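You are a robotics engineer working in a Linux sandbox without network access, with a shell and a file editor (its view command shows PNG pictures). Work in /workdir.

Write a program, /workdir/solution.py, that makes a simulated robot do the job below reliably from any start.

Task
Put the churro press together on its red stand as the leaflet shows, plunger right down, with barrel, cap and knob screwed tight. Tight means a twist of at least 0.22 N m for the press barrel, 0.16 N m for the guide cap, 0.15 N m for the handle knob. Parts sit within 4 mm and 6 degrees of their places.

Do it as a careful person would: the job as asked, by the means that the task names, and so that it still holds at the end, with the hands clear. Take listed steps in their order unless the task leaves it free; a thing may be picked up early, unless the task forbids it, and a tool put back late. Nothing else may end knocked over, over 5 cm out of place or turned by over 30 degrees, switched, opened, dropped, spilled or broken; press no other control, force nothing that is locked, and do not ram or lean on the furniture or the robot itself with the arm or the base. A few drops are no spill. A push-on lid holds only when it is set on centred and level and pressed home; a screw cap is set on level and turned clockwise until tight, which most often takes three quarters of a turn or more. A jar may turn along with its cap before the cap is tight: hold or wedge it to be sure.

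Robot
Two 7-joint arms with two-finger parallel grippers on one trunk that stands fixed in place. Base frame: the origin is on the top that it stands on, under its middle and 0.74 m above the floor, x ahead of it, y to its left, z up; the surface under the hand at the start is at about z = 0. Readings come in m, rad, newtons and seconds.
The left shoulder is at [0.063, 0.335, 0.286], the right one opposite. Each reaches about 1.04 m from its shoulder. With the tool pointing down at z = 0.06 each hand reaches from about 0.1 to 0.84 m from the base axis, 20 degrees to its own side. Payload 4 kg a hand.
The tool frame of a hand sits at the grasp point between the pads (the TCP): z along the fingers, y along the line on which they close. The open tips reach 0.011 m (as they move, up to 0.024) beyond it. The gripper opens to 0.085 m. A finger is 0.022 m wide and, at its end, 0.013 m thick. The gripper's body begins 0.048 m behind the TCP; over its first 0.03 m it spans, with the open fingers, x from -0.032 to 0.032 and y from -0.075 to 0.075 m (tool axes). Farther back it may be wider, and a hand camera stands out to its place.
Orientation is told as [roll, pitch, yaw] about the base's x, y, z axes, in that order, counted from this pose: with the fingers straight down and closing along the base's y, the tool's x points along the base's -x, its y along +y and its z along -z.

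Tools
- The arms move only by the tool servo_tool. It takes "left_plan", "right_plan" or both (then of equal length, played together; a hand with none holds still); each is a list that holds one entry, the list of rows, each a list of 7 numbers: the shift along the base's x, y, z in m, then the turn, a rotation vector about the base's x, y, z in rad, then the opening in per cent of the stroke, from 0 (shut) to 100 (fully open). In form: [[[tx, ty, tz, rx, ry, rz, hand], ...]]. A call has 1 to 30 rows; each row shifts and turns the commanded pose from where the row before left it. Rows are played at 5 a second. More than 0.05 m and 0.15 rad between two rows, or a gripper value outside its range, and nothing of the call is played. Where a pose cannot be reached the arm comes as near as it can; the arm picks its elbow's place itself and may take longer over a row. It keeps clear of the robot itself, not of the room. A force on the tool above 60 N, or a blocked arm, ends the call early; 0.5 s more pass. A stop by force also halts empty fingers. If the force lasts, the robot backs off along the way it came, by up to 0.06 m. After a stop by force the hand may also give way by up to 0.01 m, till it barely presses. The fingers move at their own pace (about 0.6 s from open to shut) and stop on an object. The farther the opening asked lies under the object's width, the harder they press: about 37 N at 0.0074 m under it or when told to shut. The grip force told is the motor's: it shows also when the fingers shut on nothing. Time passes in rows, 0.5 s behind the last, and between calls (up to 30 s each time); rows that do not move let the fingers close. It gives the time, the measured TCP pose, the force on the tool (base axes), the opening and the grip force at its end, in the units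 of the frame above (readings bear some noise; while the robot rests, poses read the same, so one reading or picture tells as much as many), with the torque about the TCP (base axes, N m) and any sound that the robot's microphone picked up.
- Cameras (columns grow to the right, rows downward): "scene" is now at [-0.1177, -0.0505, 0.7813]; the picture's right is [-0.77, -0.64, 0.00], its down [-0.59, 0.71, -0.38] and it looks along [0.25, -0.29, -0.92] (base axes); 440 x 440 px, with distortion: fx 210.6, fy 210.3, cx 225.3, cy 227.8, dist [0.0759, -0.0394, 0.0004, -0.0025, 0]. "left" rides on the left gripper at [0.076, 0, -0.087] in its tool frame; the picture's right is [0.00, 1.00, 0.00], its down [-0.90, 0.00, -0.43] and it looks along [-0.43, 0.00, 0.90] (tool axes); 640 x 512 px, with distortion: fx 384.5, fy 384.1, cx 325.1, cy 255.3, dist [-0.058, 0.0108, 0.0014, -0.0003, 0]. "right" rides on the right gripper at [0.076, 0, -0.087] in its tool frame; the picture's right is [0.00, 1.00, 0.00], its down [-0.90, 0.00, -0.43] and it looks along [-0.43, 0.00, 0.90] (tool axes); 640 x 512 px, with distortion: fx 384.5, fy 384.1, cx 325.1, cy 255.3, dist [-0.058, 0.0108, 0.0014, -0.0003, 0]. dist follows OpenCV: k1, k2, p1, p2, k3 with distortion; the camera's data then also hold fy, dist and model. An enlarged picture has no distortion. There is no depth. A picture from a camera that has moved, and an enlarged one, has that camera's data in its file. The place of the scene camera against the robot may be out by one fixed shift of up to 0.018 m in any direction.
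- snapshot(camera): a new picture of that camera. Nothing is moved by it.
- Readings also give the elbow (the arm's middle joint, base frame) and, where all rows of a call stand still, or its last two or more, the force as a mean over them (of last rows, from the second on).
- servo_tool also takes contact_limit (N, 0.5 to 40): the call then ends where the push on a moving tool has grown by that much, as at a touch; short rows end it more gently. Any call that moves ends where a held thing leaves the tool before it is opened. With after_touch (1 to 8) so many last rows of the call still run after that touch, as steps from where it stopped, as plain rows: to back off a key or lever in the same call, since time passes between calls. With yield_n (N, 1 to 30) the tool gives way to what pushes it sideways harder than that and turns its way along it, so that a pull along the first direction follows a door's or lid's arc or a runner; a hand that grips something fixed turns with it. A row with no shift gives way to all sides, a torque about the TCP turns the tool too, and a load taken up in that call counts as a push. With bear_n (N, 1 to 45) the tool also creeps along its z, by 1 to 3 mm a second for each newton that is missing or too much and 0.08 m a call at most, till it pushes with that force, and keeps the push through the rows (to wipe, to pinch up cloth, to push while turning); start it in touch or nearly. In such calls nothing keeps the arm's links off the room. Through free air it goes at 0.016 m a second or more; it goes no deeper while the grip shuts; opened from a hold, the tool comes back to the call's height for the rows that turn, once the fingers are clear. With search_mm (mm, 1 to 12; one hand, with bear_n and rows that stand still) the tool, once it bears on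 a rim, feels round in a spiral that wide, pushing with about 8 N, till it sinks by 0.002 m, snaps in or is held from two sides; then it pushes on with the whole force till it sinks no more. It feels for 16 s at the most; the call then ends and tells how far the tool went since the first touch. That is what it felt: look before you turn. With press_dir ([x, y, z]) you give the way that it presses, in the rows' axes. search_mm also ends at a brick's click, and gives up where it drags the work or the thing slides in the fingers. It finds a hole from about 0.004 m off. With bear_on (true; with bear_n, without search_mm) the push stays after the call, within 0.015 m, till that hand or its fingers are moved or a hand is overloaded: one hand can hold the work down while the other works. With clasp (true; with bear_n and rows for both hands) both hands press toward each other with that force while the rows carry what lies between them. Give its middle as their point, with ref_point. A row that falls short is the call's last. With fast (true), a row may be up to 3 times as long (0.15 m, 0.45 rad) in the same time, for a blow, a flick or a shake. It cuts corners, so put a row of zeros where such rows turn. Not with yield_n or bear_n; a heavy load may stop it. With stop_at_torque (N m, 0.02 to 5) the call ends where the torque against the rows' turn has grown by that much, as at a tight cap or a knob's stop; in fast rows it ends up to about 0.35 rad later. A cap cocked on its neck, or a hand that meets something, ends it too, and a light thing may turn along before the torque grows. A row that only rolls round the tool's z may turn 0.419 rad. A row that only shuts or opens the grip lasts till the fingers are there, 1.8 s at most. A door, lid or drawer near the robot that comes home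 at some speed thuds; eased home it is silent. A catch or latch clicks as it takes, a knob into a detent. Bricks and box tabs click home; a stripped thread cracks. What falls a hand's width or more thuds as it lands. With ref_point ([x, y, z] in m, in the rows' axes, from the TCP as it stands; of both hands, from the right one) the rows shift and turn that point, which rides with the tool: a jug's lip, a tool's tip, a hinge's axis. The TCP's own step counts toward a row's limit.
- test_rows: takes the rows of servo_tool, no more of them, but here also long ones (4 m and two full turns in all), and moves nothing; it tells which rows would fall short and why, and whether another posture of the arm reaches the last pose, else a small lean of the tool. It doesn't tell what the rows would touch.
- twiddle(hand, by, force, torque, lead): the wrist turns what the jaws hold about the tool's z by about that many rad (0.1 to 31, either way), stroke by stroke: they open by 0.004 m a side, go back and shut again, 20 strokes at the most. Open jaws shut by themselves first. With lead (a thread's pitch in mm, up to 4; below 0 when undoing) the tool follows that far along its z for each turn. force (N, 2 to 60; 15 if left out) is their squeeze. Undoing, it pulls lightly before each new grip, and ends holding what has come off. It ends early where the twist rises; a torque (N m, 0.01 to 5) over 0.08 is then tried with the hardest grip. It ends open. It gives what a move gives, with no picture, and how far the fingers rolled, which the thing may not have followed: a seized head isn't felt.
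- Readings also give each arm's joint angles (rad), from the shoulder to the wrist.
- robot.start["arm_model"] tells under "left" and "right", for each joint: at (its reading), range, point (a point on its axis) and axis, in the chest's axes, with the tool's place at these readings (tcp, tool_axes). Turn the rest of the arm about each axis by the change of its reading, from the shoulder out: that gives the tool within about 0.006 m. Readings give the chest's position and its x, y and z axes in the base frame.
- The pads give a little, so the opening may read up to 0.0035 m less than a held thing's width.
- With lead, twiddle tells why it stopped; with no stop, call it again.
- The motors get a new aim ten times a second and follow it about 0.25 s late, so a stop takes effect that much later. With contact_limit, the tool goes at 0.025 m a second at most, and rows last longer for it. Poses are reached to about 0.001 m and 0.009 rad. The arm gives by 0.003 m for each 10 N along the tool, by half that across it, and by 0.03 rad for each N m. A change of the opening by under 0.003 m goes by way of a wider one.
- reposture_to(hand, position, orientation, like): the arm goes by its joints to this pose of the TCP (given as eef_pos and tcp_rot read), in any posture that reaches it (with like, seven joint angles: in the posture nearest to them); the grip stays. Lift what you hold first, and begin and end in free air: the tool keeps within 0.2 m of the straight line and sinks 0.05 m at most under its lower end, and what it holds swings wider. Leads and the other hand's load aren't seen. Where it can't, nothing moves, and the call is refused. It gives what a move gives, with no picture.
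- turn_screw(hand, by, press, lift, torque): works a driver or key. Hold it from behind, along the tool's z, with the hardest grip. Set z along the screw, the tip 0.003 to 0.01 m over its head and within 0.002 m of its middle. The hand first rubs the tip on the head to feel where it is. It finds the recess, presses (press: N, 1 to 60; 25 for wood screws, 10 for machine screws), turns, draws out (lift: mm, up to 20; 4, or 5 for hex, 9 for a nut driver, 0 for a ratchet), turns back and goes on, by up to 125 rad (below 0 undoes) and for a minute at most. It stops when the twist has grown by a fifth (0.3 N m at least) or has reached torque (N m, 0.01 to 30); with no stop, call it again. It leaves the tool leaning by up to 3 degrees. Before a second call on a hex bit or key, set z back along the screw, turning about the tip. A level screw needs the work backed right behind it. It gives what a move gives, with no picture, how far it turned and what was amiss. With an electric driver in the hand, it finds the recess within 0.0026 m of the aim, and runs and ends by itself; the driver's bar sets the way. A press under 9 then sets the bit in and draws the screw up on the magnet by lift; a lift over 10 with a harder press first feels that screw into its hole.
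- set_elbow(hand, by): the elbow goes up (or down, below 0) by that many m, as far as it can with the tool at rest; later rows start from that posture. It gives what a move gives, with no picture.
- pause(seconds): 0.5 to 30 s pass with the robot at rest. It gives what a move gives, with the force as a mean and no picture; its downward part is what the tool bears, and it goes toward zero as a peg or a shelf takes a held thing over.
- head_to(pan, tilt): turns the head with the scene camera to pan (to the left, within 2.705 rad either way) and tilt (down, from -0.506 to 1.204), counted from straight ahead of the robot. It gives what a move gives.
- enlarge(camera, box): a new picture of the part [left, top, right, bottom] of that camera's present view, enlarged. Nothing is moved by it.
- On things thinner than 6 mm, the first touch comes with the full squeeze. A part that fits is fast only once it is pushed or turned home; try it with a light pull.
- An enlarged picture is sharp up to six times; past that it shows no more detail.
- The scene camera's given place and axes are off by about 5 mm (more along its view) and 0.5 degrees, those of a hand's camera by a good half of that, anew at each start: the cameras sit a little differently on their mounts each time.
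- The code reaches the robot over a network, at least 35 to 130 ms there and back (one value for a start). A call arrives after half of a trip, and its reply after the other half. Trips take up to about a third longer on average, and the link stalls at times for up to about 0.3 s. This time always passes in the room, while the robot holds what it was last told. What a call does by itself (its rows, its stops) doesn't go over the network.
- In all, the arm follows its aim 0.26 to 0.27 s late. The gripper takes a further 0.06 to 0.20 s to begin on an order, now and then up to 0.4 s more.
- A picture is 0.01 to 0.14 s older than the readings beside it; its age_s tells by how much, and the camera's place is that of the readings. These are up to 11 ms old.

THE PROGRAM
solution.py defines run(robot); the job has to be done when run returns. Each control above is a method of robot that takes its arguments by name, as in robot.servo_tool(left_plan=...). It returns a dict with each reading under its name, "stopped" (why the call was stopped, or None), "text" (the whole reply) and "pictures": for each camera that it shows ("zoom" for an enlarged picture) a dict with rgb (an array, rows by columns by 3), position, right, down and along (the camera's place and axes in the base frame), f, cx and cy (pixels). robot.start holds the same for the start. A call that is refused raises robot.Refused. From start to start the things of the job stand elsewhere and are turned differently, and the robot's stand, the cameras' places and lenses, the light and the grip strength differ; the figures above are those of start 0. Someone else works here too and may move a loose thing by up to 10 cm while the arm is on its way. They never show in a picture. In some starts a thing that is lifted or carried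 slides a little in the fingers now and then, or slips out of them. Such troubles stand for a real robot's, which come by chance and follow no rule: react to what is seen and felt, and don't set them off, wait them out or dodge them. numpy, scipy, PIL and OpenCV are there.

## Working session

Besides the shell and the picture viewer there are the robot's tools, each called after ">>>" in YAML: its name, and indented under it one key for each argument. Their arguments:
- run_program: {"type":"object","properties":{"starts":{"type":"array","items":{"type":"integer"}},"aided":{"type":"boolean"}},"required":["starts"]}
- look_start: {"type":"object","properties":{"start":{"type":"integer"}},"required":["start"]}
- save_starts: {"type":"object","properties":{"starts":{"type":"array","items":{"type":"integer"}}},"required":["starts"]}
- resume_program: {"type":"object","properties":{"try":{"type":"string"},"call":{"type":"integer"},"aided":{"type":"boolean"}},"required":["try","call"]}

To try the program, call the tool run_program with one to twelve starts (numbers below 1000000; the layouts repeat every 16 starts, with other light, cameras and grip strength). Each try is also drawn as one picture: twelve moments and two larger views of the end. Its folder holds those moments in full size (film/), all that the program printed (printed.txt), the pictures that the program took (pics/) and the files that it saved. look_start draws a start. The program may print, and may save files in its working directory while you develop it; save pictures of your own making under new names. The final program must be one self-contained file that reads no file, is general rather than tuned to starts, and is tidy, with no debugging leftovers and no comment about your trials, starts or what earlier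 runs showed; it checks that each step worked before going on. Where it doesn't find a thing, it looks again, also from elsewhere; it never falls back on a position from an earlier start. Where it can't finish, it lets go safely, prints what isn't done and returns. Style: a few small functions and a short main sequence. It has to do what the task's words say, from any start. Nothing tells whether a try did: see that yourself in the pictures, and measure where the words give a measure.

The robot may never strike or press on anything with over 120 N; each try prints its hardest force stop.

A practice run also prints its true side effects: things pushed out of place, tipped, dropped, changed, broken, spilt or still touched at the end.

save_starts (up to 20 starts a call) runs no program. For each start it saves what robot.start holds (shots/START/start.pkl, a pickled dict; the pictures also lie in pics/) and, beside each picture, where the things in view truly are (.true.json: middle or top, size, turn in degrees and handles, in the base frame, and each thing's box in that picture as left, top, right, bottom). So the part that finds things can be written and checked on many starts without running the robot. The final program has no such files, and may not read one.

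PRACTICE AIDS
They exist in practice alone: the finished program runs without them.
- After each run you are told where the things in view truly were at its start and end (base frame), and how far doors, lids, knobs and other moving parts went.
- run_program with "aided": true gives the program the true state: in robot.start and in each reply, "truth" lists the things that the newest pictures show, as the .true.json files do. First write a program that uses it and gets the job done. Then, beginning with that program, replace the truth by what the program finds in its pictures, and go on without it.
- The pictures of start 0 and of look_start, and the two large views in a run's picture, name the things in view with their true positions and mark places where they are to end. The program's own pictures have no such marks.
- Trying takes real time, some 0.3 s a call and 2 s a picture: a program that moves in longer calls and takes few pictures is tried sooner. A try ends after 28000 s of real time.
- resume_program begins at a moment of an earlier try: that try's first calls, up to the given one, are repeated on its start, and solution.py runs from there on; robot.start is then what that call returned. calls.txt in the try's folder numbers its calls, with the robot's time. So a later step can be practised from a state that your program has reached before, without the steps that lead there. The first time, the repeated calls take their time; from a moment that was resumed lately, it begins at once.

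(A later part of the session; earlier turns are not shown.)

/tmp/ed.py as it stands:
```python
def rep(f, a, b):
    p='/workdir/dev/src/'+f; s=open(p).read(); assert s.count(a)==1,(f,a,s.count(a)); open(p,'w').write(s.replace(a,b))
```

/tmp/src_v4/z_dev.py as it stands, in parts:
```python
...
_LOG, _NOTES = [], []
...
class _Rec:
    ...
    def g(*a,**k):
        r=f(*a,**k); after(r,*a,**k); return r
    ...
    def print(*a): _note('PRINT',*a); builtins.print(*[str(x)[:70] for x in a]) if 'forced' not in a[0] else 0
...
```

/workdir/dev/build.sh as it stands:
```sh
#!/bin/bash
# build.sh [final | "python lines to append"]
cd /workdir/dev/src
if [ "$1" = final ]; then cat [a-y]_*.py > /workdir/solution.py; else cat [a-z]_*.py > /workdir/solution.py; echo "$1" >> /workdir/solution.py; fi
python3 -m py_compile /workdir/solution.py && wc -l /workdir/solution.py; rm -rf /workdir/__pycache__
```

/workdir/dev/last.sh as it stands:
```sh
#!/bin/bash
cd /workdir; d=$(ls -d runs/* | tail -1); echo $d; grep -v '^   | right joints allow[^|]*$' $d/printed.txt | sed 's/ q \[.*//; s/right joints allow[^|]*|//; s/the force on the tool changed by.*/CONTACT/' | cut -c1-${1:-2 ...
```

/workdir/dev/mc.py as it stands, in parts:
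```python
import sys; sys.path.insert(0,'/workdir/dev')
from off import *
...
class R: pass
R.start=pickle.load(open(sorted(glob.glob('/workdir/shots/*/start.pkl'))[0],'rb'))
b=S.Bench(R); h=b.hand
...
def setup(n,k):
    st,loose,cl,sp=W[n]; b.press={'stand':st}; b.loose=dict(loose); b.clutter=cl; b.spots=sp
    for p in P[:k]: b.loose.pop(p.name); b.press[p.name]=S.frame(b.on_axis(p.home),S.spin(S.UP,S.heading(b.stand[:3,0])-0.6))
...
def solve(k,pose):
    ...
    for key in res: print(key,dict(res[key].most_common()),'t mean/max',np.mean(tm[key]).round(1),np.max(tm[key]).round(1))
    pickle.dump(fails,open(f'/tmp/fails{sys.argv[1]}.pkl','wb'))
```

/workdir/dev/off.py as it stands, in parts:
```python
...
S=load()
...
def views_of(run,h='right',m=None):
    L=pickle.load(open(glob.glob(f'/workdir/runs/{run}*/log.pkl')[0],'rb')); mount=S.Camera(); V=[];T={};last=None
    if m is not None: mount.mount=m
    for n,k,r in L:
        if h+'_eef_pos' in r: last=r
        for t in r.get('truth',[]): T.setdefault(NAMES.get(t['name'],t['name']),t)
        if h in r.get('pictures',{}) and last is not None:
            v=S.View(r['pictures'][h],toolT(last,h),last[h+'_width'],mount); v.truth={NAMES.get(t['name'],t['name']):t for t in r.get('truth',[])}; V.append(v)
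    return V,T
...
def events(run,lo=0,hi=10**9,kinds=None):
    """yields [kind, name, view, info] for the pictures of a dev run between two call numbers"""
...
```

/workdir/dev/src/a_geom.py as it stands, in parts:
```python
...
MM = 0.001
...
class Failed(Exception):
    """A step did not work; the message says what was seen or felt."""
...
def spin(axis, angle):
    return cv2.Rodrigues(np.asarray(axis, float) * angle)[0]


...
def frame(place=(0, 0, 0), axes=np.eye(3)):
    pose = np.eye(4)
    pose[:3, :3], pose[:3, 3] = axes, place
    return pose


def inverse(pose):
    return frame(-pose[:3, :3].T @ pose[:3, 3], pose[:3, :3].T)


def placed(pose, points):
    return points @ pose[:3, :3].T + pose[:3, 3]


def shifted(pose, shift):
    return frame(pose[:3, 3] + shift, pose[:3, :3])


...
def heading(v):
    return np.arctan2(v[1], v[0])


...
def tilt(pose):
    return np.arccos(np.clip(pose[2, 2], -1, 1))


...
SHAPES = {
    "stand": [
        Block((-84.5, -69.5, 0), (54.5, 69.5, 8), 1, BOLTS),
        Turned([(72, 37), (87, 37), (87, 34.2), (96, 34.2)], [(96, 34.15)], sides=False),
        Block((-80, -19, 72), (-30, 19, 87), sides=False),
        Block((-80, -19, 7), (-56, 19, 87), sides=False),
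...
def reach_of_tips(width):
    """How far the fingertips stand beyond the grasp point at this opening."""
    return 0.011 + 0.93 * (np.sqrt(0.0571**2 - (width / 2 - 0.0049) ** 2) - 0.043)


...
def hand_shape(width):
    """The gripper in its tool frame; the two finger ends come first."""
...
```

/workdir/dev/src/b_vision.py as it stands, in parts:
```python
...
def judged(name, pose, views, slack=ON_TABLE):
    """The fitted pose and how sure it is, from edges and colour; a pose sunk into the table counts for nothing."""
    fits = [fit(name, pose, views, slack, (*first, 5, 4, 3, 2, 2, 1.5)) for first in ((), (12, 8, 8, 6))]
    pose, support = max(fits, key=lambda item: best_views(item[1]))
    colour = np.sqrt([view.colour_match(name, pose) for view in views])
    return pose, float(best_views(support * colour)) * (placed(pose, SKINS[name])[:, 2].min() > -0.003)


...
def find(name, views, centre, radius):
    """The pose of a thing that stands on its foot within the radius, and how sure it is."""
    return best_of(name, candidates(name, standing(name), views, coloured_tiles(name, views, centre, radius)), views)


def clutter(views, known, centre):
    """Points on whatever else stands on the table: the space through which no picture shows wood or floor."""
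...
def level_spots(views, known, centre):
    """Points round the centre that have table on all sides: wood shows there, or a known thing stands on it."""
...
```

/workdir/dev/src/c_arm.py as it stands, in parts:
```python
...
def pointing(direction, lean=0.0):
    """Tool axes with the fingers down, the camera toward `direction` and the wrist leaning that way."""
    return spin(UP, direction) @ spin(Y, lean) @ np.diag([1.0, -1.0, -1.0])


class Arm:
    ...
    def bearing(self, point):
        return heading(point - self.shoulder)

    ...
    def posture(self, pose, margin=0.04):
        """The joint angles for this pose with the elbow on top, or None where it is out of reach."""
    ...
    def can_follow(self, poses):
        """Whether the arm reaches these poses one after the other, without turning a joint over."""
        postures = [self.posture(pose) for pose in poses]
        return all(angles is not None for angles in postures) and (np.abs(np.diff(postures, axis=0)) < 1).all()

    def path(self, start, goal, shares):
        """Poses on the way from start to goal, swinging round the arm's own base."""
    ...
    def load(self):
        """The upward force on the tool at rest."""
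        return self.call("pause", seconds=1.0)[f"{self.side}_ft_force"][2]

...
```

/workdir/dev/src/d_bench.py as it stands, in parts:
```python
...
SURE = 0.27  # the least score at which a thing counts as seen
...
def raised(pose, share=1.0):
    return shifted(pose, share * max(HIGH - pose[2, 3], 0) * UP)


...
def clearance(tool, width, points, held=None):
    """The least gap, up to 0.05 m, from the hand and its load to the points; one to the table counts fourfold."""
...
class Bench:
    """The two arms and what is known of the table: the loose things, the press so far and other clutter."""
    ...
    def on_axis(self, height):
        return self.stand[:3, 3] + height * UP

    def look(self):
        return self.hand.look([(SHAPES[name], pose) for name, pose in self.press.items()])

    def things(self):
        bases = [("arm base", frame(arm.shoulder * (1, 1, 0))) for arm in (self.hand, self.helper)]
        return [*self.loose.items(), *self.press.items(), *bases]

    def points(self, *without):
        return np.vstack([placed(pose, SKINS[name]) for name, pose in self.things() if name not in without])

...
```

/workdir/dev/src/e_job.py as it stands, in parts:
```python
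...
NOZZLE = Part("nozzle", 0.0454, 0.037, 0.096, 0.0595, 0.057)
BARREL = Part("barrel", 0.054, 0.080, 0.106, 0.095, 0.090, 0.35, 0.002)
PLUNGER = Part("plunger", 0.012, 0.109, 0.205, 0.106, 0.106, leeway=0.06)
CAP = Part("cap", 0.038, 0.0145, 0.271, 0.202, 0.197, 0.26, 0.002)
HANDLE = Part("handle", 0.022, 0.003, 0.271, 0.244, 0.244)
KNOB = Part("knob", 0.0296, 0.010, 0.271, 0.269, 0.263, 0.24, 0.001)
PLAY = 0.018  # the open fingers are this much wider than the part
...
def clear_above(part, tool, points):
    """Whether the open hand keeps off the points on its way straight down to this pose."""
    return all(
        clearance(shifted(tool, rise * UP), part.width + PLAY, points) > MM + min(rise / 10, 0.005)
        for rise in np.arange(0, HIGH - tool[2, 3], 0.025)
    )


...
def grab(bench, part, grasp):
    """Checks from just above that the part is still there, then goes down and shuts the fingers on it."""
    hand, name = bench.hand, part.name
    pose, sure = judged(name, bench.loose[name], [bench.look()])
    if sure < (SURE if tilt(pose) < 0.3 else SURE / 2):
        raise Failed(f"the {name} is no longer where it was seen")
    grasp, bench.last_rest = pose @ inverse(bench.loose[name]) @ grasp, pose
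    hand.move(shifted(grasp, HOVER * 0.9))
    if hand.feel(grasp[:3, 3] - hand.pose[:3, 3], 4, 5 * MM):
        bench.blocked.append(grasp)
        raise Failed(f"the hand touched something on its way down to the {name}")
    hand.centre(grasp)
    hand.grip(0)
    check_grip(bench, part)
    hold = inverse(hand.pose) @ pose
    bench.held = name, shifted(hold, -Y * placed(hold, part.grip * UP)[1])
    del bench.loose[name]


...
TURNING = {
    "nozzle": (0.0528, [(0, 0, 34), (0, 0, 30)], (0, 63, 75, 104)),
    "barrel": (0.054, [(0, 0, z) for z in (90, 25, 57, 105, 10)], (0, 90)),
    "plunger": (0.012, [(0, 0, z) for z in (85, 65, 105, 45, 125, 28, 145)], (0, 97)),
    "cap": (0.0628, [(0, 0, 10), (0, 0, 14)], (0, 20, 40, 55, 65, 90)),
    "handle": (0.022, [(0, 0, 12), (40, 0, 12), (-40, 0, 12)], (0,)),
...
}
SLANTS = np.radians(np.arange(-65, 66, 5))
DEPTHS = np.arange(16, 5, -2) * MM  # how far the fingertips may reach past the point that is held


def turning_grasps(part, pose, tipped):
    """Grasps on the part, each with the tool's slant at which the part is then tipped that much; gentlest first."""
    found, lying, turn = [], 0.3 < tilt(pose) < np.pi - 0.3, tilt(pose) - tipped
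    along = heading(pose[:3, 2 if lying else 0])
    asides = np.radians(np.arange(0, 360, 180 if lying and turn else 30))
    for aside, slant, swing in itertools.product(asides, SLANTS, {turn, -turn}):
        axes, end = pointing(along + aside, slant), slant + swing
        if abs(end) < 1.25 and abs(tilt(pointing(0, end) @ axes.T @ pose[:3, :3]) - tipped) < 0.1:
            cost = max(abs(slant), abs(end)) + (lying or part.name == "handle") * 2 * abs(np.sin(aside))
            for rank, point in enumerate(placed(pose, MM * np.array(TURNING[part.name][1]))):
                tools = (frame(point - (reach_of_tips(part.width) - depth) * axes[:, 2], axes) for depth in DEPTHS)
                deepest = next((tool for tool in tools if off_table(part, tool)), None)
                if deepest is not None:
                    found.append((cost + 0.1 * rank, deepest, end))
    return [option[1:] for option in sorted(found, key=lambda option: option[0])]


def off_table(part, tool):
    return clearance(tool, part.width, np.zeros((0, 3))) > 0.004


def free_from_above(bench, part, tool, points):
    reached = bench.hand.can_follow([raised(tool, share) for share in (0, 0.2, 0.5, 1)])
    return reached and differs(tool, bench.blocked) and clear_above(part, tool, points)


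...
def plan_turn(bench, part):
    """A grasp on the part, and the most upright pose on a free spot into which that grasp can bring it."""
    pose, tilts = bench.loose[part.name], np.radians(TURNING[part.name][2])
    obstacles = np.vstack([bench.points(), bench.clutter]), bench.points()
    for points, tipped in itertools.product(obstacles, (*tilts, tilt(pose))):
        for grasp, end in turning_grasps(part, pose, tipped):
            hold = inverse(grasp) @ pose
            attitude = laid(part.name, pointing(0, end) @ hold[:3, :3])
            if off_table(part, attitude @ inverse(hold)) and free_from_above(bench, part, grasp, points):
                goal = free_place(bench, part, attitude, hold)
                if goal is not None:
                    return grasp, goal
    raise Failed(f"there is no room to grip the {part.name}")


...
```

```bash
cd /workdir; cat > /tmp/t2.py <<'EOF'
import sys; sys.path.insert(0,'/workdir/dev')
from mc import *
import itertools
fails=pickle.load(open(f'/tmp/fails{sys.argv[1]}.pkl','rb'))
print(h.shoulder,h.links,h.limits)
for n,k,_,pose in fails:
    setup(n,k); p=P[k]; b.loose[p.name]=pose; part=S.replace(p,width=S.TURNING[p.name][0])
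    hard=b.points(); G=S.turning_grasps(part,pose,S.tilt(pose))
    G=[g for g,e in G if abs(g[:3,1]@pose[:3,2])<0.2]
    r0=[g for g in G if h.posture(g) is not None]
    r1=[g for g in r0 if h.can_follow([S.raised(g,s) for s in (0,.2,.5,1)])]
    c=[g for g in G if S.clear_above(part,g,hard)]
    both=[g for g in r1 if S.clear_above(part,g,hard)]
    b0=[g for g in r0 if S.clear_above(part,g,hard)]
    rad=np.linalg.norm((S.placed(pose,np.array([[0,0,0],[0,0,.08],[0,0,.16]]))-h.shoulder)[:,:2],axis=1)
    print(n,(pose[:2,3]*1e3).round(),'rad',(rad*1e3).round(),'bear',round(np.degrees(h.bearing(S.placed(pose,np.array([0,0,.08]))))),'all',len(G),'reach',len(r0),'col',len(r1),'clear',len(c),'reach&clear',len(b0),'both',len(both),flush=True)
EOF
export OMP_NUM_THREADS=1; (timeout 500 python3 /tmp/t2.py 2 > /tmp/o2.txt 2>&1 &); timeout 500 python3 /tmp/t2.py 1; sleep 5; cat /tmp/o2.txt
```

```text
[ 0.0599 -0.3298  0.2858] [0.42075081 0.31438219 0.3095    ] [[-3.05433 -2.19911 -3.05433  0.03491 -3.05433 -2.04204 -3.05433]
 [ 3.05433  2.19911  3.05433  2.53073  3.05433  2.04204  3.05433]]
1 [  61. -503.] rad [173. 200. 250.] bear -66 all 336 reach 81 col 63 clear 0 reach&clear 0 both 0
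5 [ -38. -571.] rad [260. 192. 137.] bear -102 all 228 reach 0 col 0 clear 56 reach&clear 0 both 0
6 [  98. -209.] rad [126. 134. 181.] bear 37 all 336 reach 32 col 16 clear 0 reach&clear 0 both 0
12 [   1. -504.] rad [184. 144. 143.] bear -84 all 228 reach 11 col 0 clear 8 reach&clear 0 both 0
4 [ 115. -501.] rad [180. 159. 175.] bear -98 all 348 reach 40 col 20 clear 183 reach&clear 0 both 0
7 [ 129. -200.] rad [147. 139. 171.] bear 94 all 348 reach 29 col 8 clear 211 reach&clear 0 both 0
11 [ -19. -406.] rad [110. 154. 219.] bear -165 all 228 reach 4 col 0 clear 119 reach&clear 0 both 0
1 [  27. -494.] rad [167. 109.  91.] bear -78 all 228 reach 3 col 0 clear 12 reach&clear 0 both 0
4 [  27. -436.] rad [111. 114. 163.] bear -148 all 228 reach 15 col 0 clear 48 reach&clear 0 both 0
9 [ 180. -348.] rad [121.  82. 106.] bear 32 all 228 reach 10 col 1 clear 0 reach&clear 0 both 0
11 [  57. -445.] rad [115. 172. 242.] bear -68 all 336 reach 58 col 35 clear 0 reach&clear 0 both 0
13 [  64. -418.] rad [ 88.  94. 151.] bear -139 all 228 reach 9 col 0 clear 29 reach&clear 0 both 0
12 [  -5. -505.] rad [187. 240. 305.] bear -126 all 228 reach 1 col 0 clear 155 reach&clear 0 both 0
3 [  22. -462.] rad [137. 206. 280.] bear -120 all 228 reach 0 col 0 clear 134 reach&clear 0 both 0
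4 [  32. -421.] rad [ 96.  59. 102.] bear -51 all 228 reach 5 col 0 clear 0 reach&clear 0 both 0
7 [  70. -192.] rad [139. 197. 266.] bear 105 all 228 reach 0 col 0 clear 145 reach&clear 0 both 0
11 [ -14. -430.] rad [125. 203. 282.] bear -131 all 228 reach 0 col 0 clear 123 reach&clear 0 both 0
13 [  82. -456.] rad [128. 190. 262.] bear -61 all 336 reach 67 col 43 clear 0 reach&clear 0 both 0
3 [  17. -469.] rad [146. 125. 151.] bear -74 all 228 reach 16 col 1 clear 4 reach&clear 0 both 0
4 [ 119. -491.] rad [172. 134. 137.] bear -96 all 348 reach 37 col 14 clear 60 reach&clear 0 both 0
7 [  40. -228.] rad [104.  64. 100.] bear 151 all 228 reach 8 col 0 clear 0 reach&clear 0 both 0
10 [ 101. -242.] rad [ 97. 143. 210.] bear 33 all 336 reach 42 col 20 clear 0 reach&clear 0 both 0
11 [ -23. -423.] rad [125. 204. 283.] bear -131 all 228 reach 0 col 0 clear 123 reach&clear 0 both 0
13 [   6. -403.] rad [ 91.  78. 129.] bear 178 all 228 reach 7 col 0 clear 5 reach&clear 0 both 0
6 [  64. -195.] rad [134. 125. 161.] bear 124 all 228 reach 15 col 3 clear 44 reach&clear 0 both 0
12 [   4. -514.] rad [193. 126.  85.] bear -91 all 228 reach 1 col 0 clear 16 reach&clear 0 both 0
3 [  50. -489.] rad [159. 207. 270.] bear -73 all 336 reach 93 col 66 clear 0 reach&clear 0 both 0
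4 [ 112. -498.] rad [176. 241. 311.] bear -60 all 348 reach 125 col 85 clear 12 reach&clear 10 both 2
7 [  37. -189.] rad [143. 215. 291.] bear 110 all 228 reach 0 col 0 clear 135 reach&clear 0 both 0
11 [  60. -442.] rad [112. 170. 241.] bear -67 all 336 reach 58 col 34 clear 0 reach&clear 0 both 0
13 [ 103. -502.] rad [178. 155. 170.] bear -102 all 348 reach 40 col 20 clear 195 reach&clear 0 both 0
6 [ 100. -207.] rad [129. 111. 142.] bear 110 all 228 reach 13 col 1 clear 9 reach&clear 0 both 0
3 [  36. -431.] rad [104. 114. 167.] bear -146 all 228 reach 11 col 0 clear 51 reach&clear 0 both 0
4 [  11. -463.] rad [142. 184. 246.] bear -134 all 228 reach 4 col 0 clear 158 reach&clear 0 both 0
[ 0.0599 -0.3298  0.2858] [0.42075081 0.31438219 0.3095    ] [[-3.05433 -2.19911 -3.05433  0.03491 -3.05433 -2.04204 -3.05433]
 [ 3.05433  2.19911  3.05433  2.53073  3.05433  2.04204  3.05433]]
0 [ 158. -440.] rad [147. 177. 232.] bear -22 all 250 reach 39 col 28 clear 99 reach&clear 0 both 0
6 [ 196. -334.] rad [136. 216. 296.] bear -5 all 250 reach 47 col 22 clear 0 reach&clear 0 both 0
10 [  92. -453.] rad [128. 153. 208.] bear -107 all 250 reach 13 col 1 clear 118 reach&clear 0 both 0
2 [ 214. -383.] rad [163. 182. 229.] bear 7 all 250 reach 56 col 36 clear 26 reach&clear 5 both 3
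10 [  63. -409.] rad [ 80. 150. 227.] bear -108 all 250 reach 0 col 0 clear 84 reach&clear 0 both 0
2 [ 144. -391.] rad [104. 135. 196.] bear -72 all 250 reach 9 col 0 clear 78 reach&clear 0 both 0
7 [ 224. -319.] rad [165. 210. 271.] bear 24 all 250 reach 66 col 45 clear 0 reach&clear 0 both 0
8 [ 199. -418.] rad [165. 178. 222.] bear -6 all 250 reach 51 col 35 clear 65 reach&clear 10 both 7
1 [ 142. -658.] rad [338. 300. 280.] bear -89 all 250 reach 146 col 116 clear 27 reach&clear 3 both 0
6 [ 198. -364.] rad [142. 120. 146.] bear -48 all 250 reach 23 col 5 clear 15 reach&clear 0 both 0
8 [ 162. -468.] rad [172. 119. 107.] bear -78 all 250 reach 29 col 11 clear 92 reach&clear 18 both 10
5 [ 126. -616.] rad [294. 268. 265.] bear -61 all 250 reach 174 col 166 clear 0 reach&clear 0 both 0
10 [ 192. -357.] rad [135. 215. 295.] bear -10 all 250 reach 47 col 22 clear 0 reach&clear 0 both 0
2 [ 210. -425.] rad [178. 170. 198.] bear -6 all 250 reach 56 col 36 clear 47 reach&clear 6 both 5
7 [ 161. -392.] rad [119. 131. 182.] bear -68 all 250 reach 16 col 1 clear 66 reach&clear 0 both 0
6 [ 146. -428.] rad [131. 107. 137.] bear -86 all 250 reach 23 col 3 clear 35 reach&clear 1 both 1
7 [ 167. -401.] rad [128. 145. 196.] bear -67 all 250 reach 18 col 3 clear 98 reach&clear 0 both 0
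8 [ 163. -455.] rad [162. 144. 168.] bear -21 all 250 reach 47 col 21 clear 116 reach&clear 11 both 7
10 [ 157. -354.] rad [100. 109. 163.] bear -59 all 250 reach 12 col 0 clear 44 reach&clear 0 both 0
2 [ 129. -485.] rad [170. 182. 223.] bear -92 all 250 reach 24 col 10 clear 196 reach&clear 10 both 6
8 [ 211. -418.] rad [175. 209. 264.] bear -9 all 250 reach 67 col 47 clear 26 reach&clear 0 both 0
10 [ 119. -411.] rad [101. 124. 183.] bear -14 all 250 reach 22 col 5 clear 0 reach&clear 0 both 0
14 [ 124. -414.] rad [106. 125. 181.] bear -13 all 250 reach 24 col 6 clear 0 reach&clear 0 both 0
6 [ 157. -433.] rad [142. 165. 217.] bear -76 all 250 reach 17 col 3 clear 181 reach&clear 1 both 0
14 [  82. -443.] rad [115.  98. 137.] bear -122 all 250 reach 17 col 0 clear 16 reach&clear 4 both 0
7 [ 166. -404.] rad [130. 149. 201.] bear -67 all 250 reach 18 col 3 clear 109 reach&clear 0 both 0
```

```bash
cd /workdir; cat > /tmp/t3.py <<'EOF'
import sys; sys.path.insert(0,'/workdir/dev')
from mc import *
import itertools
fails=pickle.load(open(f'/tmp/fails{sys.argv[1]}.pkl','rb')); tot=Counter()
def clear(part,tool,pts,play,top):
    return all(S.clearance(S.shifted(tool,r*S.UP),part.width+play,pts)>0.001+min(r/10,0.005) for r in np.arange(0,top,0.025))
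for n,k,_,pose in fails:
    setup(n,k); p=P[k]; b.loose[p.name]=pose; part=S.replace(p,width=S.TURNING[p.name][0])
    hard=np.vstack([b.points(),b.clutter]); hard=hard[np.linalg.norm((hard-pose[:3,3])[:,:2],axis=1)<0.45]; along=S.heading(pose[:3,2]); got={}
    for roll in (0,12,-12,24,-24,36,-36):
        for aside,slant in itertools.product((0,np.pi),S.SLANTS):
            axes=S.spin(pose[:3,2],np.radians(roll))@S.pointing(along+aside,slant)
            for pt in S.placed(pose,1e-3*np.array(S.TURNING[p.name][1])):
                t0=S.frame(pt-(S.reach_of_tips(part.width)-0.01)*axes[:,2],axes)
                if h.posture(t0) is None: continue
                for play in (0.018,0.010):
                    tools=(S.frame(pt-(S.reach_of_tips(part.width)-d)*axes[:,2],axes) for d in S.DEPTHS)
                    t=next((t for t in tools if S.off_table(part,t) and S.clearance(t,part.width+play,np.zeros((0,3)))>0.002),None)
                    if t is None or not h.can_follow([t,S.shifted(t,S.HOVER)]): continue
                    full=h.can_follow([S.raised(t,s) for s in (0,.2,.5,1)])
                    key=(roll!=0,play,full)
                    if key in got: continue
                    if clear(part,t,hard,play,0.38 if full else 0.15): got[key]=(roll,round(np.degrees(slant)))
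    def any_(roll,play,short): return any((roll or not a) and (play or p_==0.018) and (short or f) for a,p_,f in got)
    r={o:any_(*o) for o in itertools.product((0,1),repeat=3)}
    for o in r: tot[o]+=r[o]
    print(n,(pose[:2,3]*1e3).round(),''.join(str(int(x)) for x in r.values()),flush=True)
print('roll,narrow,short',dict(tot),len(fails))
EOF
export OMP_NUM_THREADS=1; (timeout 550 python3 /tmp/t3.py 2 > /tmp/o2.txt 2>&1 &); timeout 550 python3 /tmp/t3.py 1; sleep 15; cat /tmp/o2.txt
```

```text
1 [  61. -503.] 00000000
5 [ -38. -571.] 00001111
6 [  98. -209.] 00001111
12 [   1. -504.] 00000000
4 [ 115. -501.] 00001111
7 [ 129. -200.] 00001111
11 [ -19. -406.] 00000000
1 [  27. -494.] 00000000
4 [  27. -436.] 00000000
9 [ 180. -348.] 00000000
11 [  57. -445.] 00001111
13 [  64. -418.] 00000000
12 [  -5. -505.] 00001111
3 [  22. -462.] 00001111
4 [  32. -421.] 00000000
7 [  70. -192.] 00001111
11 [ -14. -430.] 00000000
13 [  82. -456.] 00000000
3 [  17. -469.] 00000000
4 [ 119. -491.] 00001111
7 [  40. -228.] 00000000
10 [ 101. -242.] 00000000
11 [ -23. -423.] 00000000
13 [   6. -403.] 00000000
6 [  64. -195.] 00001111
12 [   4. -514.] 00000000
3 [  50. -489.] 00000000
4 [ 112. -498.] 11111111
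7 [  37. -189.] 00001111
11 [  60. -442.] 00001111
13 [ 103. -502.] 00001111
6 [ 100. -207.] 00001111
3 [  36. -431.] 00000000
4 [  11. -463.] 00001111
roll,narrow,short {(0, 0, 0): 1, (0, 0, 1): 1, (0, 1, 0): 1, (0, 1, 1): 1, (1, 0, 0): 16, (1, 0, 1): 16, (1, 1, 0): 16, (1, 1, 1): 16} 34
0 [ 158. -440.] 00001111
6 [ 196. -334.] 00000000
10 [  92. -453.] 00001111
2 [ 214. -383.] 11111111
10 [  63. -409.] 00001111
2 [ 144. -391.] 00001111
7 [ 224. -319.] 00000000
8 [ 199. -418.] 11111111
1 [ 142. -658.] 01011111
6 [ 198. -364.] 00001111
8 [ 162. -468.] 11111111
5 [ 126. -616.] 00000000
10 [ 192. -357.] 00000000
2 [ 210. -425.] 11111111
7 [ 161. -392.] 00001111
6 [ 146. -428.] 11111111
7 [ 167. -401.] 00001111
8 [ 163. -455.] 11111111
10 [ 157. -354.] 00001111
2 [ 129. -485.] 11111111
8 [ 211. -418.] 00001111
10 [ 119. -411.] 00000000
14 [ 124. -414.] 00000000
6 [ 157. -433.] 00001111
14 [  82. -443.] 01011111
7 [ 166. -404.] 00001111
roll,narrow,short {(0, 0, 0): 7, (0, 0, 1): 9, (0, 1, 0): 7, (0, 1, 1): 9, (1, 0, 0): 20, (1, 0, 1): 20, (1, 1, 0): 20, (1, 1, 1): 20} 26
```

```bash
cd /tmp; cat > /tmp/e2.py <<'EOF'
from ed import rep
s=open('/workdir/dev/src/e_job.py').read()
a=s.index('SLANTS = np.radians'); b=s.index('def free_from_above')
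rep('e_job.py',s[a:b],'''SLANTS = np.radians(np.arange(-65, 66, 5))
ROLLS = np.radians([0, 12, -12, 24, -24, 36, -36])  # the hand may also come from the side of a lying part


def underside(part, axes):
    """How far the hand, open or shut on the part, reaches down from its grasp point, with 2 mm to spare."""
    corners = [solid.corners for width in (part.width, part.width + PLAY) for solid in hand_shape(width)]
    return 2 * MM - (np.vstack(corners) @ axes[2]).min()


def turning_grasps(part, pose, tipped):
    """Grasps on the part, each with the tool's slant at which the part is then tipped that much; gentlest first."""
    found, lying, turn = [], 0.3 < tilt(pose) < np.pi - 0.3, tilt(pose) - tipped
    along, tips = heading(pose[:3, 2 if lying else 0]), reach_of_tips(part.width)
    asides = np.radians(np.arange(0, 360, 180 if lying and turn else 30))
    for aside, slant, swing, roll in itertools.product(asides, SLANTS, {turn, -turn}, ROLLS if lying else [0]):
        axes, end = spin(pose[:3, 2], roll) @ pointing(along + aside, slant), slant + swing
        if abs(end) < 1.25 and abs(tilt(pointing(0, end) @ axes.T @ pose[:3, :3]) - tipped) < 0.1:
            cost = max(abs(slant), abs(end)) + 2 * abs(roll) + (lying or part.name == "handle") * 2 * abs(np.sin(aside))
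            for rank, point in enumerate(placed(pose, MM * np.array(TURNING[part.name][1]))):
                past = min(0.016, tips + (point[2] - underside(part, axes)) / max(-axes[2, 2], 0.01))
                if past > 0.005:  # the fingertips reach this far past the point that is held
                    found.append((cost + 0.1 * rank, frame(point - (tips - past) * axes[:, 2], axes), end))
    return [option[1:] for option in sorted(found, key=lambda option: option[0])]


''')
rep('e_job.py','''            if off_table(part, attitude @ inverse(hold)) and free_from_above(bench, part, grasp, points):''','''            last = attitude @ inverse(hold)
            if last[2, 3] > underside(part, last[:3, :3]) - MM and free_from_above(bench, part, grasp, points):''')
rep('e_job.py','''    pose, sure = judged(name, bench.loose[name], [bench.look()])
    if sure < (SURE if tilt(pose) < 0.3 else SURE / 2):
        raise Failed(f"the {name} is no longer where it was seen")
''','''    pose, sure = judged(name, bench.loose[name], [bench.look()])
    if sure < SURE and tilt(pose) < 0.3:
        raise Failed(f"the {name} is no longer where it was seen")
    if sure < SURE / 2:  # the slanted hand may hide a lying part, which has just been measured from all sides
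        pose = bench.loose[name]
''')
EOF
python3 /tmp/e2.py; cd /workdir; cat > /tmp/t4.py <<'EOF'
import sys; sys.path.insert(0,'/workdir/dev')
from mc import *
fails=pickle.load(open(f'/tmp/fails{sys.argv[1]}.pkl','rb')); left=[]
fp=S.free_place; cnt=[0]
def free_place(*a): cnt[0]+=1; return fp(*a)
S.free_place=free_place
for n,k,_,pose in fails:
    setup(n,k); t0=time.time(); cnt[0]=0; r=solve(k,pose); print(n,(pose[:2,3]*1e3).round(),r,cnt,round(time.time()-t0,1),flush=True)
EOF
export OMP_NUM_THREADS=1; (timeout 550 python3 /tmp/t4.py 2 > /tmp/o2.txt 2>&1 &); timeout 550 python3 /tmp/t4.py 1; sleep 15; cat /tmp/o2.txt
```

```text
1 [  61. -503.] ([], False) [0] 10.9
5 [ -38. -571.] ([97, 0], True) [2] 1.0
6 [  98. -209.] ([97, 0], True) [2] 0.9
12 [   1. -504.] ([97, 0], True) [2] 1.5
4 [ 115. -501.] ([100, 0], True) [2] 1.3
7 [ 129. -200.] ([97, 0], True) [2] 0.7
11 [ -19. -406.] ([], False) [0] 4.3
1 [  27. -494.] ([], False) [0] 6.7
4 [  27. -436.] ([], False) [0] 4.8
9 [ 180. -348.] ([], False) [0] 6.7
11 [  57. -445.] ([], False) [0] 8.7
13 [  64. -418.] ([], False) [0] 5.1
12 [  -5. -505.] ([97, 0], True) [2] 1.2
3 [  22. -462.] ([97, 0], True) [2] 0.9
4 [  32. -421.] ([], False) [0] 5.8
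7 [  70. -192.] ([97, 0], True) [2] 0.9
11 [ -14. -430.] ([], False) [0] 5.1
13 [  82. -456.] ([], False) [0] 9.9
3 [  17. -469.] ([97, 0], True) [2] 1.5
4 [ 119. -491.] ([100, 0], True) [2] 1.4
7 [  40. -228.] ([], False) [0] 5.1
10 [ 101. -242.] ([], False) [0] 7.8
11 [ -23. -423.] ([], False) [0] 5.1
13 [   6. -403.] ([], False) [0] 4.9
6 [  64. -195.] ([97, 0], True) [2] 1.2
12 [   4. -514.] ([97, 0], True) [2] 2.0
3 [  50. -489.] ([], False) [0] 10.4
4 [ 112. -498.] ([0], True) [1] 0.3
7 [  37. -189.] ([97, 0], True) [2] 1.0
11 [  60. -442.] ([], False) [0] 9.0
13 [ 103. -502.] ([100, 0], True) [2] 1.5
6 [ 100. -207.] ([97, 0], True) [2] 1.1
3 [  36. -431.] ([], False) [0] 4.8
4 [  11. -463.] ([97, 0], True) [2] 4.8
0 [ 158. -440.] ([0], True) [1] 0.4
6 [ 196. -334.] ([], False) [0] 23.4
10 [  92. -453.] ([90, 0], True) [2] 0.9
2 [ 214. -383.] ([], False) [36] 44.1
10 [  63. -409.] ([0], True) [2] 0.5
2 [ 144. -391.] ([0], True) [1] 0.2
7 [ 224. -319.] ([], False) [0] 22.7
8 [ 199. -418.] ([0], True) [1] 0.4
1 [ 142. -658.] ([90, 0], True) [2] 0.7
6 [ 198. -364.] ([0], True) [1] 0.2
8 [ 162. -468.] ([90, 0], True) [8] 11.3
5 [ 126. -616.] ([], False) [0] 27.1
```

```bash
sleep 100; cat /tmp/o2.txt | tail -15; cd /workdir; cat > /tmp/t5.py <<'EOF'
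import sys; sys.path.insert(0,'/workdir/dev')
from mc import *
import matplotlib; matplotlib.use('Agg'); import matplotlib.pyplot as plt
fig,ax=plt.subplots(2,4,figsize=(20,14))
for a,n in zip(ax.ravel(),(0,2,6,8,7,10,1,14)):
    setup(n,1); pts=b.points(); a.plot(-pts[:,1],pts[:,0],'k.',ms=1); a.plot(-b.clutter[:,1],b.clutter[:,0],'r.',ms=2)
    P_=np.vstack([b.points('barrel'),b.clutter]); room=np.array([np.linalg.norm((P_-s)[:,:2],axis=1).min() for s in b.spots])
    a.scatter(-b.spots[:,1],b.spots[:,0],c=np.where(room>0.05,'g','y'),s=14); a.set_aspect('equal'); a.set_title(str(n))
plt.tight_layout(); plt.savefig('/tmp/m.png',dpi=85)
EOF
python3 /tmp/t5.py
```

```text
5 [ 126. -616.] ([], False) [0] 27.1
10 [ 192. -357.] ([], False) [0] 22.0
2 [ 210. -425.] ([90, 0], True) [3] 3.2
7 [ 161. -392.] ([0], True) [1] 0.3
6 [ 146. -428.] ([90, 0], True) [3] 3.0
7 [ 167. -401.] ([0], True) [1] 0.3
8 [ 163. -455.] ([90, 0], True) [4] 4.0
10 [ 157. -354.] ([0], True) [1] 0.2
2 [ 129. -485.] ([0], True) [1] 0.3
8 [ 211. -418.] ([90, 0], True) [2] 1.9
10 [ 119. -411.] ([], False) [0] 13.6
14 [ 124. -414.] ([], False) [0] 14.0
6 [ 157. -433.] ([0], True) [1] 0.2
14 [  82. -443.] ([90, 0], True) [2] 1.0
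7 [ 166. -404.] ([0], True) [1] 0.3Traceback (most recent call last):
  File "/tmp/t5.py", line 3, in <module>
    import matplotlib; matplotlib.use('Agg'); import matplotlib.pyplot as plt
    ^^^^^^^^^^^^^^^^^
ModuleNotFoundError: No module named 'matplotlib'
```

```bash
cd /workdir; dev/build.sh; awk 'length>120' dev/src/[a-y]_*.py
```

```text
1546 /workdir/solution.py
```

>>> run_program:
  starts: [153,156]

```text
start 153: the program ran to its end; ended at 867 s after 390 calls; force stops 0; side effects: none; picture: runs/029_start153/film.png
truly, at the start (base frame, m): star nozzle middle [0.098, -0.636, 0.025], turned 85.0 degrees; plunger middle [0.167, -0.326, 0.083], turned -69.0 degrees; cross handle middle [0.288, -0.61, 0.01], turned 13.0 degrees; press barrel middle [0.12, -0.734, 0.058], turned 157.0 degrees; guide cap middle [0.283, -0.448, 0.015], turned -38.0 degrees; handle knob middle [0.124, -0.396, 0.015], turned -101.0 degrees; nozzle rest middle [0.248, -0.69, 0.017], turned 90.0 degrees; leaflet middle [-0.143, -0.468, 0.133], turned 102.0 degrees; pineapple mould middle [0.238, -0.079, 0.053], turned 90.0 degrees; hibiscus mould middle [0.238, -0.027, 0.053], turned 90.0 degrees; mamey mould middle [0.238, -0.131, 0.053], turned 90.0 degrees; lime mould middle [0.238, -0.183, 0.053], turned 90.0 degrees; mamey mould middle [0.158, -0.079, 0.053], turned 90.0 degrees; lime mould middle [0.158, -0.027, 0.053], turned 90.0 degrees; hibiscus mould middle [0.158, -0.131, 0.053], turned 90.0 degrees
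truly, at the end (base frame, m): cross handle middle [0.157, -0.55, 0.253], turned -91.0 degrees; press barrel middle [0.158, -0.55, 0.148], turned -19.0 degrees; guide cap middle [0.158, -0.55, 0.212], turned 107.0 degrees; handle knob middle [0.157, -0.55, 0.277], turned 12.0 degrees; lime mould middle [0.238, -0.183, 0.053], turned 90.0 degrees; mamey mould middle [0.238, -0.131, 0.053], turned 90.0 degrees; pineapple mould middle [0.158, -0.183, 0.053], turned 90.0 degrees; hibiscus mould middle [0.158, -0.131, 0.053], turned 90.0 degrees; pineapple mould middle [0.238, -0.079, 0.053], turned 90.0 degrees; nozzle rest middle [0.248, -0.69, 0.017], turned 90.0 degrees; mamey mould middle [0.158, -0.079, 0.053], turned 90.0 degrees; mould holder middle [0.198, -0.105, 0.016], turned 90.0 degrees; hibiscus mould middle [0.238, -0.027, 0.053], turned 90.0 degrees; lime mould middle [0.158, -0.027, 0.053], turned 90.0 degrees; leaflet middle [-0.143, -0.468, 0.133], turned 102.0 degrees

start 156: the program ran to its end; ended at 882 s after 408 calls; force stops 0; side effects: none; picture: runs/029_start156/film.png
truly, at the start (base frame, m): star nozzle middle [0.149, -0.723, 0.025], turned 166.0 degrees; plunger middle [0.008, -0.508, 0.083], turned 168.0 degrees; cross handle middle [0.331, -0.574, 0.01], turned -103.0 degrees; press barrel middle [0.026, -0.653, 0.058], turned -148.0 degrees; guide cap middle [0.266, -0.357, 0.015], turned 43.0 degrees; hibiscus mould middle [0.238, -0.027, 0.053], turned 90.0 degrees; pineapple mould middle [0.238, -0.079, 0.053], turned 90.0 degrees; nozzle rest middle [0.248, -0.69, 0.017], turned 90.0 degrees; mamey mould middle [0.238, -0.131, 0.053], turned 90.0 degrees; lime mould middle [0.238, -0.183, 0.053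], turned 90.0 degrees; lime mould middle [0.158, -0.027, 0.053], turned 90.0 degrees; mamey mould middle [0.158, -0.079, 0.053], turned 90.0 degrees
truly, at the end (base frame, m): cross handle middle [0.158, -0.549, 0.253], turned -92.0 degrees; press barrel middle [0.158, -0.55, 0.147], turned 46.0 degrees; guide cap middle [0.158, -0.55, 0.212], turned 167.0 degrees; handle knob middle [0.158, -0.549, 0.277], turned -85.0 degrees; lime mould middle [0.238, -0.183, 0.053], turned 90.0 degrees; mamey mould middle [0.238, -0.131, 0.053], turned 90.0 degrees; pineapple mould middle [0.158, -0.183, 0.053], turned 90.0 degrees; hibiscus mould middle [0.158, -0.131, 0.053], turned 90.0 degrees; pineapple mould middle [0.238, -0.079, 0.053], turned 90.0 degrees; nozzle rest middle [0.248, -0.69, 0.017], turned 90.0 degrees; mamey mould middle [0.158, -0.079, 0.053], turned 90.0 degrees; mould holder middle [0.198, -0.105, 0.016], turned 90.0 degrees; hibiscus mould middle [0.238, -0.027, 0.053], turned 90.0 degrees; lime mould middle [0.158, -0.027, 0.053], turned 90.0 degrees; leaflet middle [-0.2, -0.527, 0.133], turned 98.0 degrees
```

```bash
cd /workdir; for d in runs/029_*; do echo $d; grep -E "PRINT|0 search |== turn|close plunger|grabbed plunger|== grasp plunger" $d/notes.txt | cut -c1-200; done; grep -A14 "== turn plunger" runs/029_start156/notes.txt | cut -c1-220 | head -50
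```

```text
runs/029_start153
 149    0.0 == grasp plunger [ 166.4 -325.9    0. ] ax [0. 0.] yaw 0 slant 22 lean 22 turn 0 room 38 50
 152    0.0 close plunger 0.59 [0.6] moved [0.3 0.3] [ 166.7 -325.6    0. ] ax [0. 0.] yaw 0 None
 159  296.4 grabbed plunger 0.0119
runs/029_start156
 148    0.0 == grasp plunger [   9. -508.    0.] ax [0. 0.] yaw -0 slant 8 lean 8 turn 60 room 41 50
 151    0.0 close plunger 0.65 [0.68] moved [-0.1 -0.2] [   8.9 -508.1    0. ] ax [0. 0.] yaw -0 None
 154  295.1 grabbed plunger 0.0115
```

View /workdir/runs/029_start156/film.png

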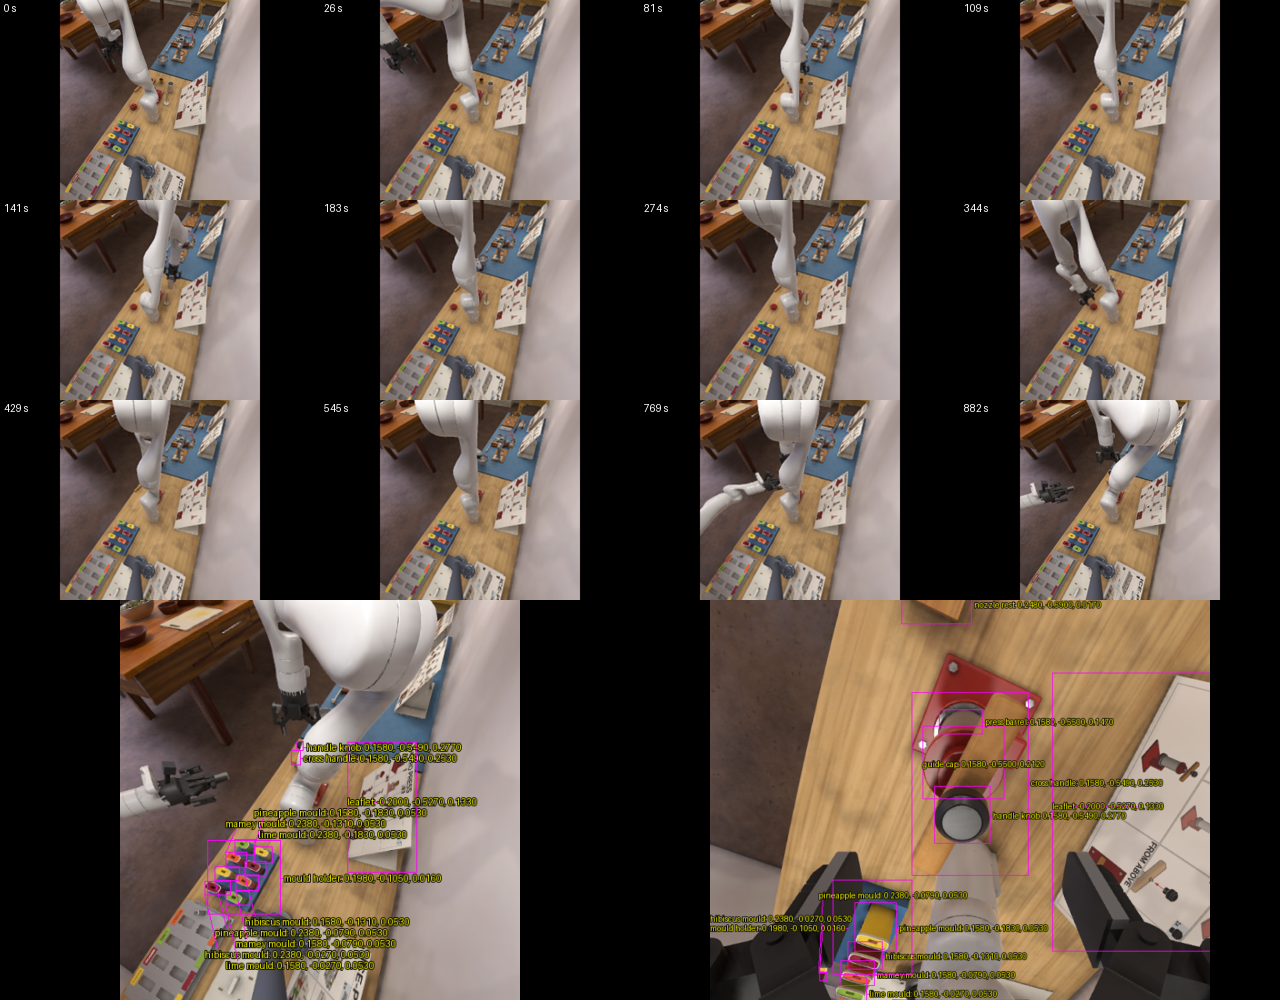

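```bash
cd /workdir; grep -n "left the tool" runs/028_start153/calls.txt runs/028_start156/calls.txt | cut -c1-220; head -5 runs/028_start156/calls.txt | cut -c1-200; sed -n 150,160p runs/028_start156/calls.txt | cut -c1-160
cat > dev/mkresume.py <<'EOF'
import sys; sys.path.insert(0,'/tmp'); sys.path.insert(0,'/workdir/dev')
from off import *
def state(run):
    class R: pass
    R.start=pickle.load(open(sorted(glob.glob('/workdir/shots/*/start.pkl'))[0],'rb'))
    b=S.Bench(R); V=[e[2] for e in events(run,0,31)]; st=V[0].stand; b.press={'stand':st}
    for name in S.LOOSE:
        pose,sure=S.find(name,V[:6],st[:3,3],0.4)
        if sure>S.SURE: b.loose[name]=pose
    known=[(S.SHAPES[n],p) for n,p in b.things()]
    return dict(stand=st,loose=b.loose,clutter=S.clutter(V,known,st[:3,3]),spots=S.level_spots(V,known,st[:3,3]),mount=V[0].camera.mount,wood=V[0].camera.wood,start={k:R.start[k] for k in R.start if k!='pictures'})
for run in sys.argv[1:]: pickle.dump(state(run),open(f'/workdir/dev/resume_{run}.pkl','wb'))
EOF
OMP_NUM_THREADS=1 python3 dev/mkresume.py 028_start153 028_start156
cat >> dev/src/z_dev.py <<'EOF'
RESUME=None  # (run, index of the part in work, index of the last part to do)
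_run2=run
def run(robot):
    global survey, install
    if RESUME:
        st=_pk.load(open(f'/workdir/dev/resume_{RESUME[0]}.pkl','rb')); parts=[NOZZLE,BARREL,PLUNGER,CAP,HANDLE,KNOB]; inst=install
        class R:
            start={**st['start'],**{k:v for k,v in robot.start.items() if v is not None},'pictures':{'scene':{'along':[0,-1,0]}}}; Refused=robot.Refused
            def __getattr__(s,n): return getattr(robot,n)
        def survey(b):
            _B[0]=b; b.press={'stand':st['stand']}; b.loose,b.clutter,b.spots=st['loose'],st['clutter'],st['spots']; b.hand.camera.mount,b.hand.camera.wood=st['mount'],st['wood']
            _LOG.append(('mount',{},{'mount':b.hand.camera.mount,'stand':b.stand}))
            for p in parts[:RESUME[1]]: b.loose.pop(p.name); b.press[p.name]=frame(b.on_axis(p.home))
            b.last_rest=b.loose.pop(parts[RESUME[1]].name); b.hand.load()
        def install(b,p):
            if RESUME[1]<=parts.index(p)<=RESUME[2]: inst(b,p)
        return _run2(R())
    _run2(robot)
EOF
dev/build.sh "RESUME=('028_start156',2,2)"
```

```text
1 7.6 s reposture_to
2 15.6 s reposture_to
3 16.7 s servo_tool
4 17.5 s servo_tool
5 17.5 s snapshot
150 308.4 s servo_tool
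151 309.9 s pause
152 312.2 s servo_tool
153 313.1 s servo_tool
154 313.9 s servo_tool
155 313.9 s snapshot
156 317.4 s servo_tool
157 318.2 s servo_tool
158 318.2 s snapshot
159 324.3 s servo_tool
160 325.1 s servo_tool
1564 /workdir/solution.py
```

>>> resume_program:
  try: "028_start156"
  call: 151

```text
start 156: the program ran to its end; ended at 434 s after 64 calls; force stops 0; side effects: none; picture: runs/030_start156/film.png
truly, at the start (base frame, m): star nozzle middle [0.149, -0.723, 0.025], turned 166.0 degrees; plunger middle [0.008, -0.508, 0.083], turned 168.0 degrees; cross handle middle [0.331, -0.574, 0.01], turned -103.0 degrees; press barrel middle [0.026, -0.653, 0.058], turned -148.0 degrees; guide cap middle [0.266, -0.357, 0.015], turned 43.0 degrees; hibiscus mould middle [0.238, -0.027, 0.053], turned 90.0 degrees; pineapple mould middle [0.238, -0.079, 0.053], turned 90.0 degrees; nozzle rest middle [0.248, -0.69, 0.017], turned 90.0 degrees; mamey mould middle [0.238, -0.131, 0.053], turned 90.0 degrees; lime mould middle [0.238, -0.183, 0.053], turned 90.0 degrees; lime mould middle [0.158, -0.027, 0.053], turned 90.0 degrees; mamey mould middle [0.158, -0.079, 0.053], turned 90.0 degrees
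truly, at the end (base frame, m): plunger middle [0.158, -0.55, 0.189], turned 146.0 degrees; cross handle middle [0.331, -0.574, 0.01], turned -103.0 degrees; press barrel middle [0.158, -0.55, 0.147], turned 46.0 degrees; guide cap middle [0.266, -0.357, 0.015], turned 43.0 degrees; handle knob middle [0.185, -0.414, 0.015], turned 152.0 degrees; nozzle rest middle [0.248, -0.69, 0.017], turned 90.0 degrees; leaflet middle [-0.2, -0.527, 0.133], turned 98.0 degrees
not done: the handle is not seen right down and across the stand
```

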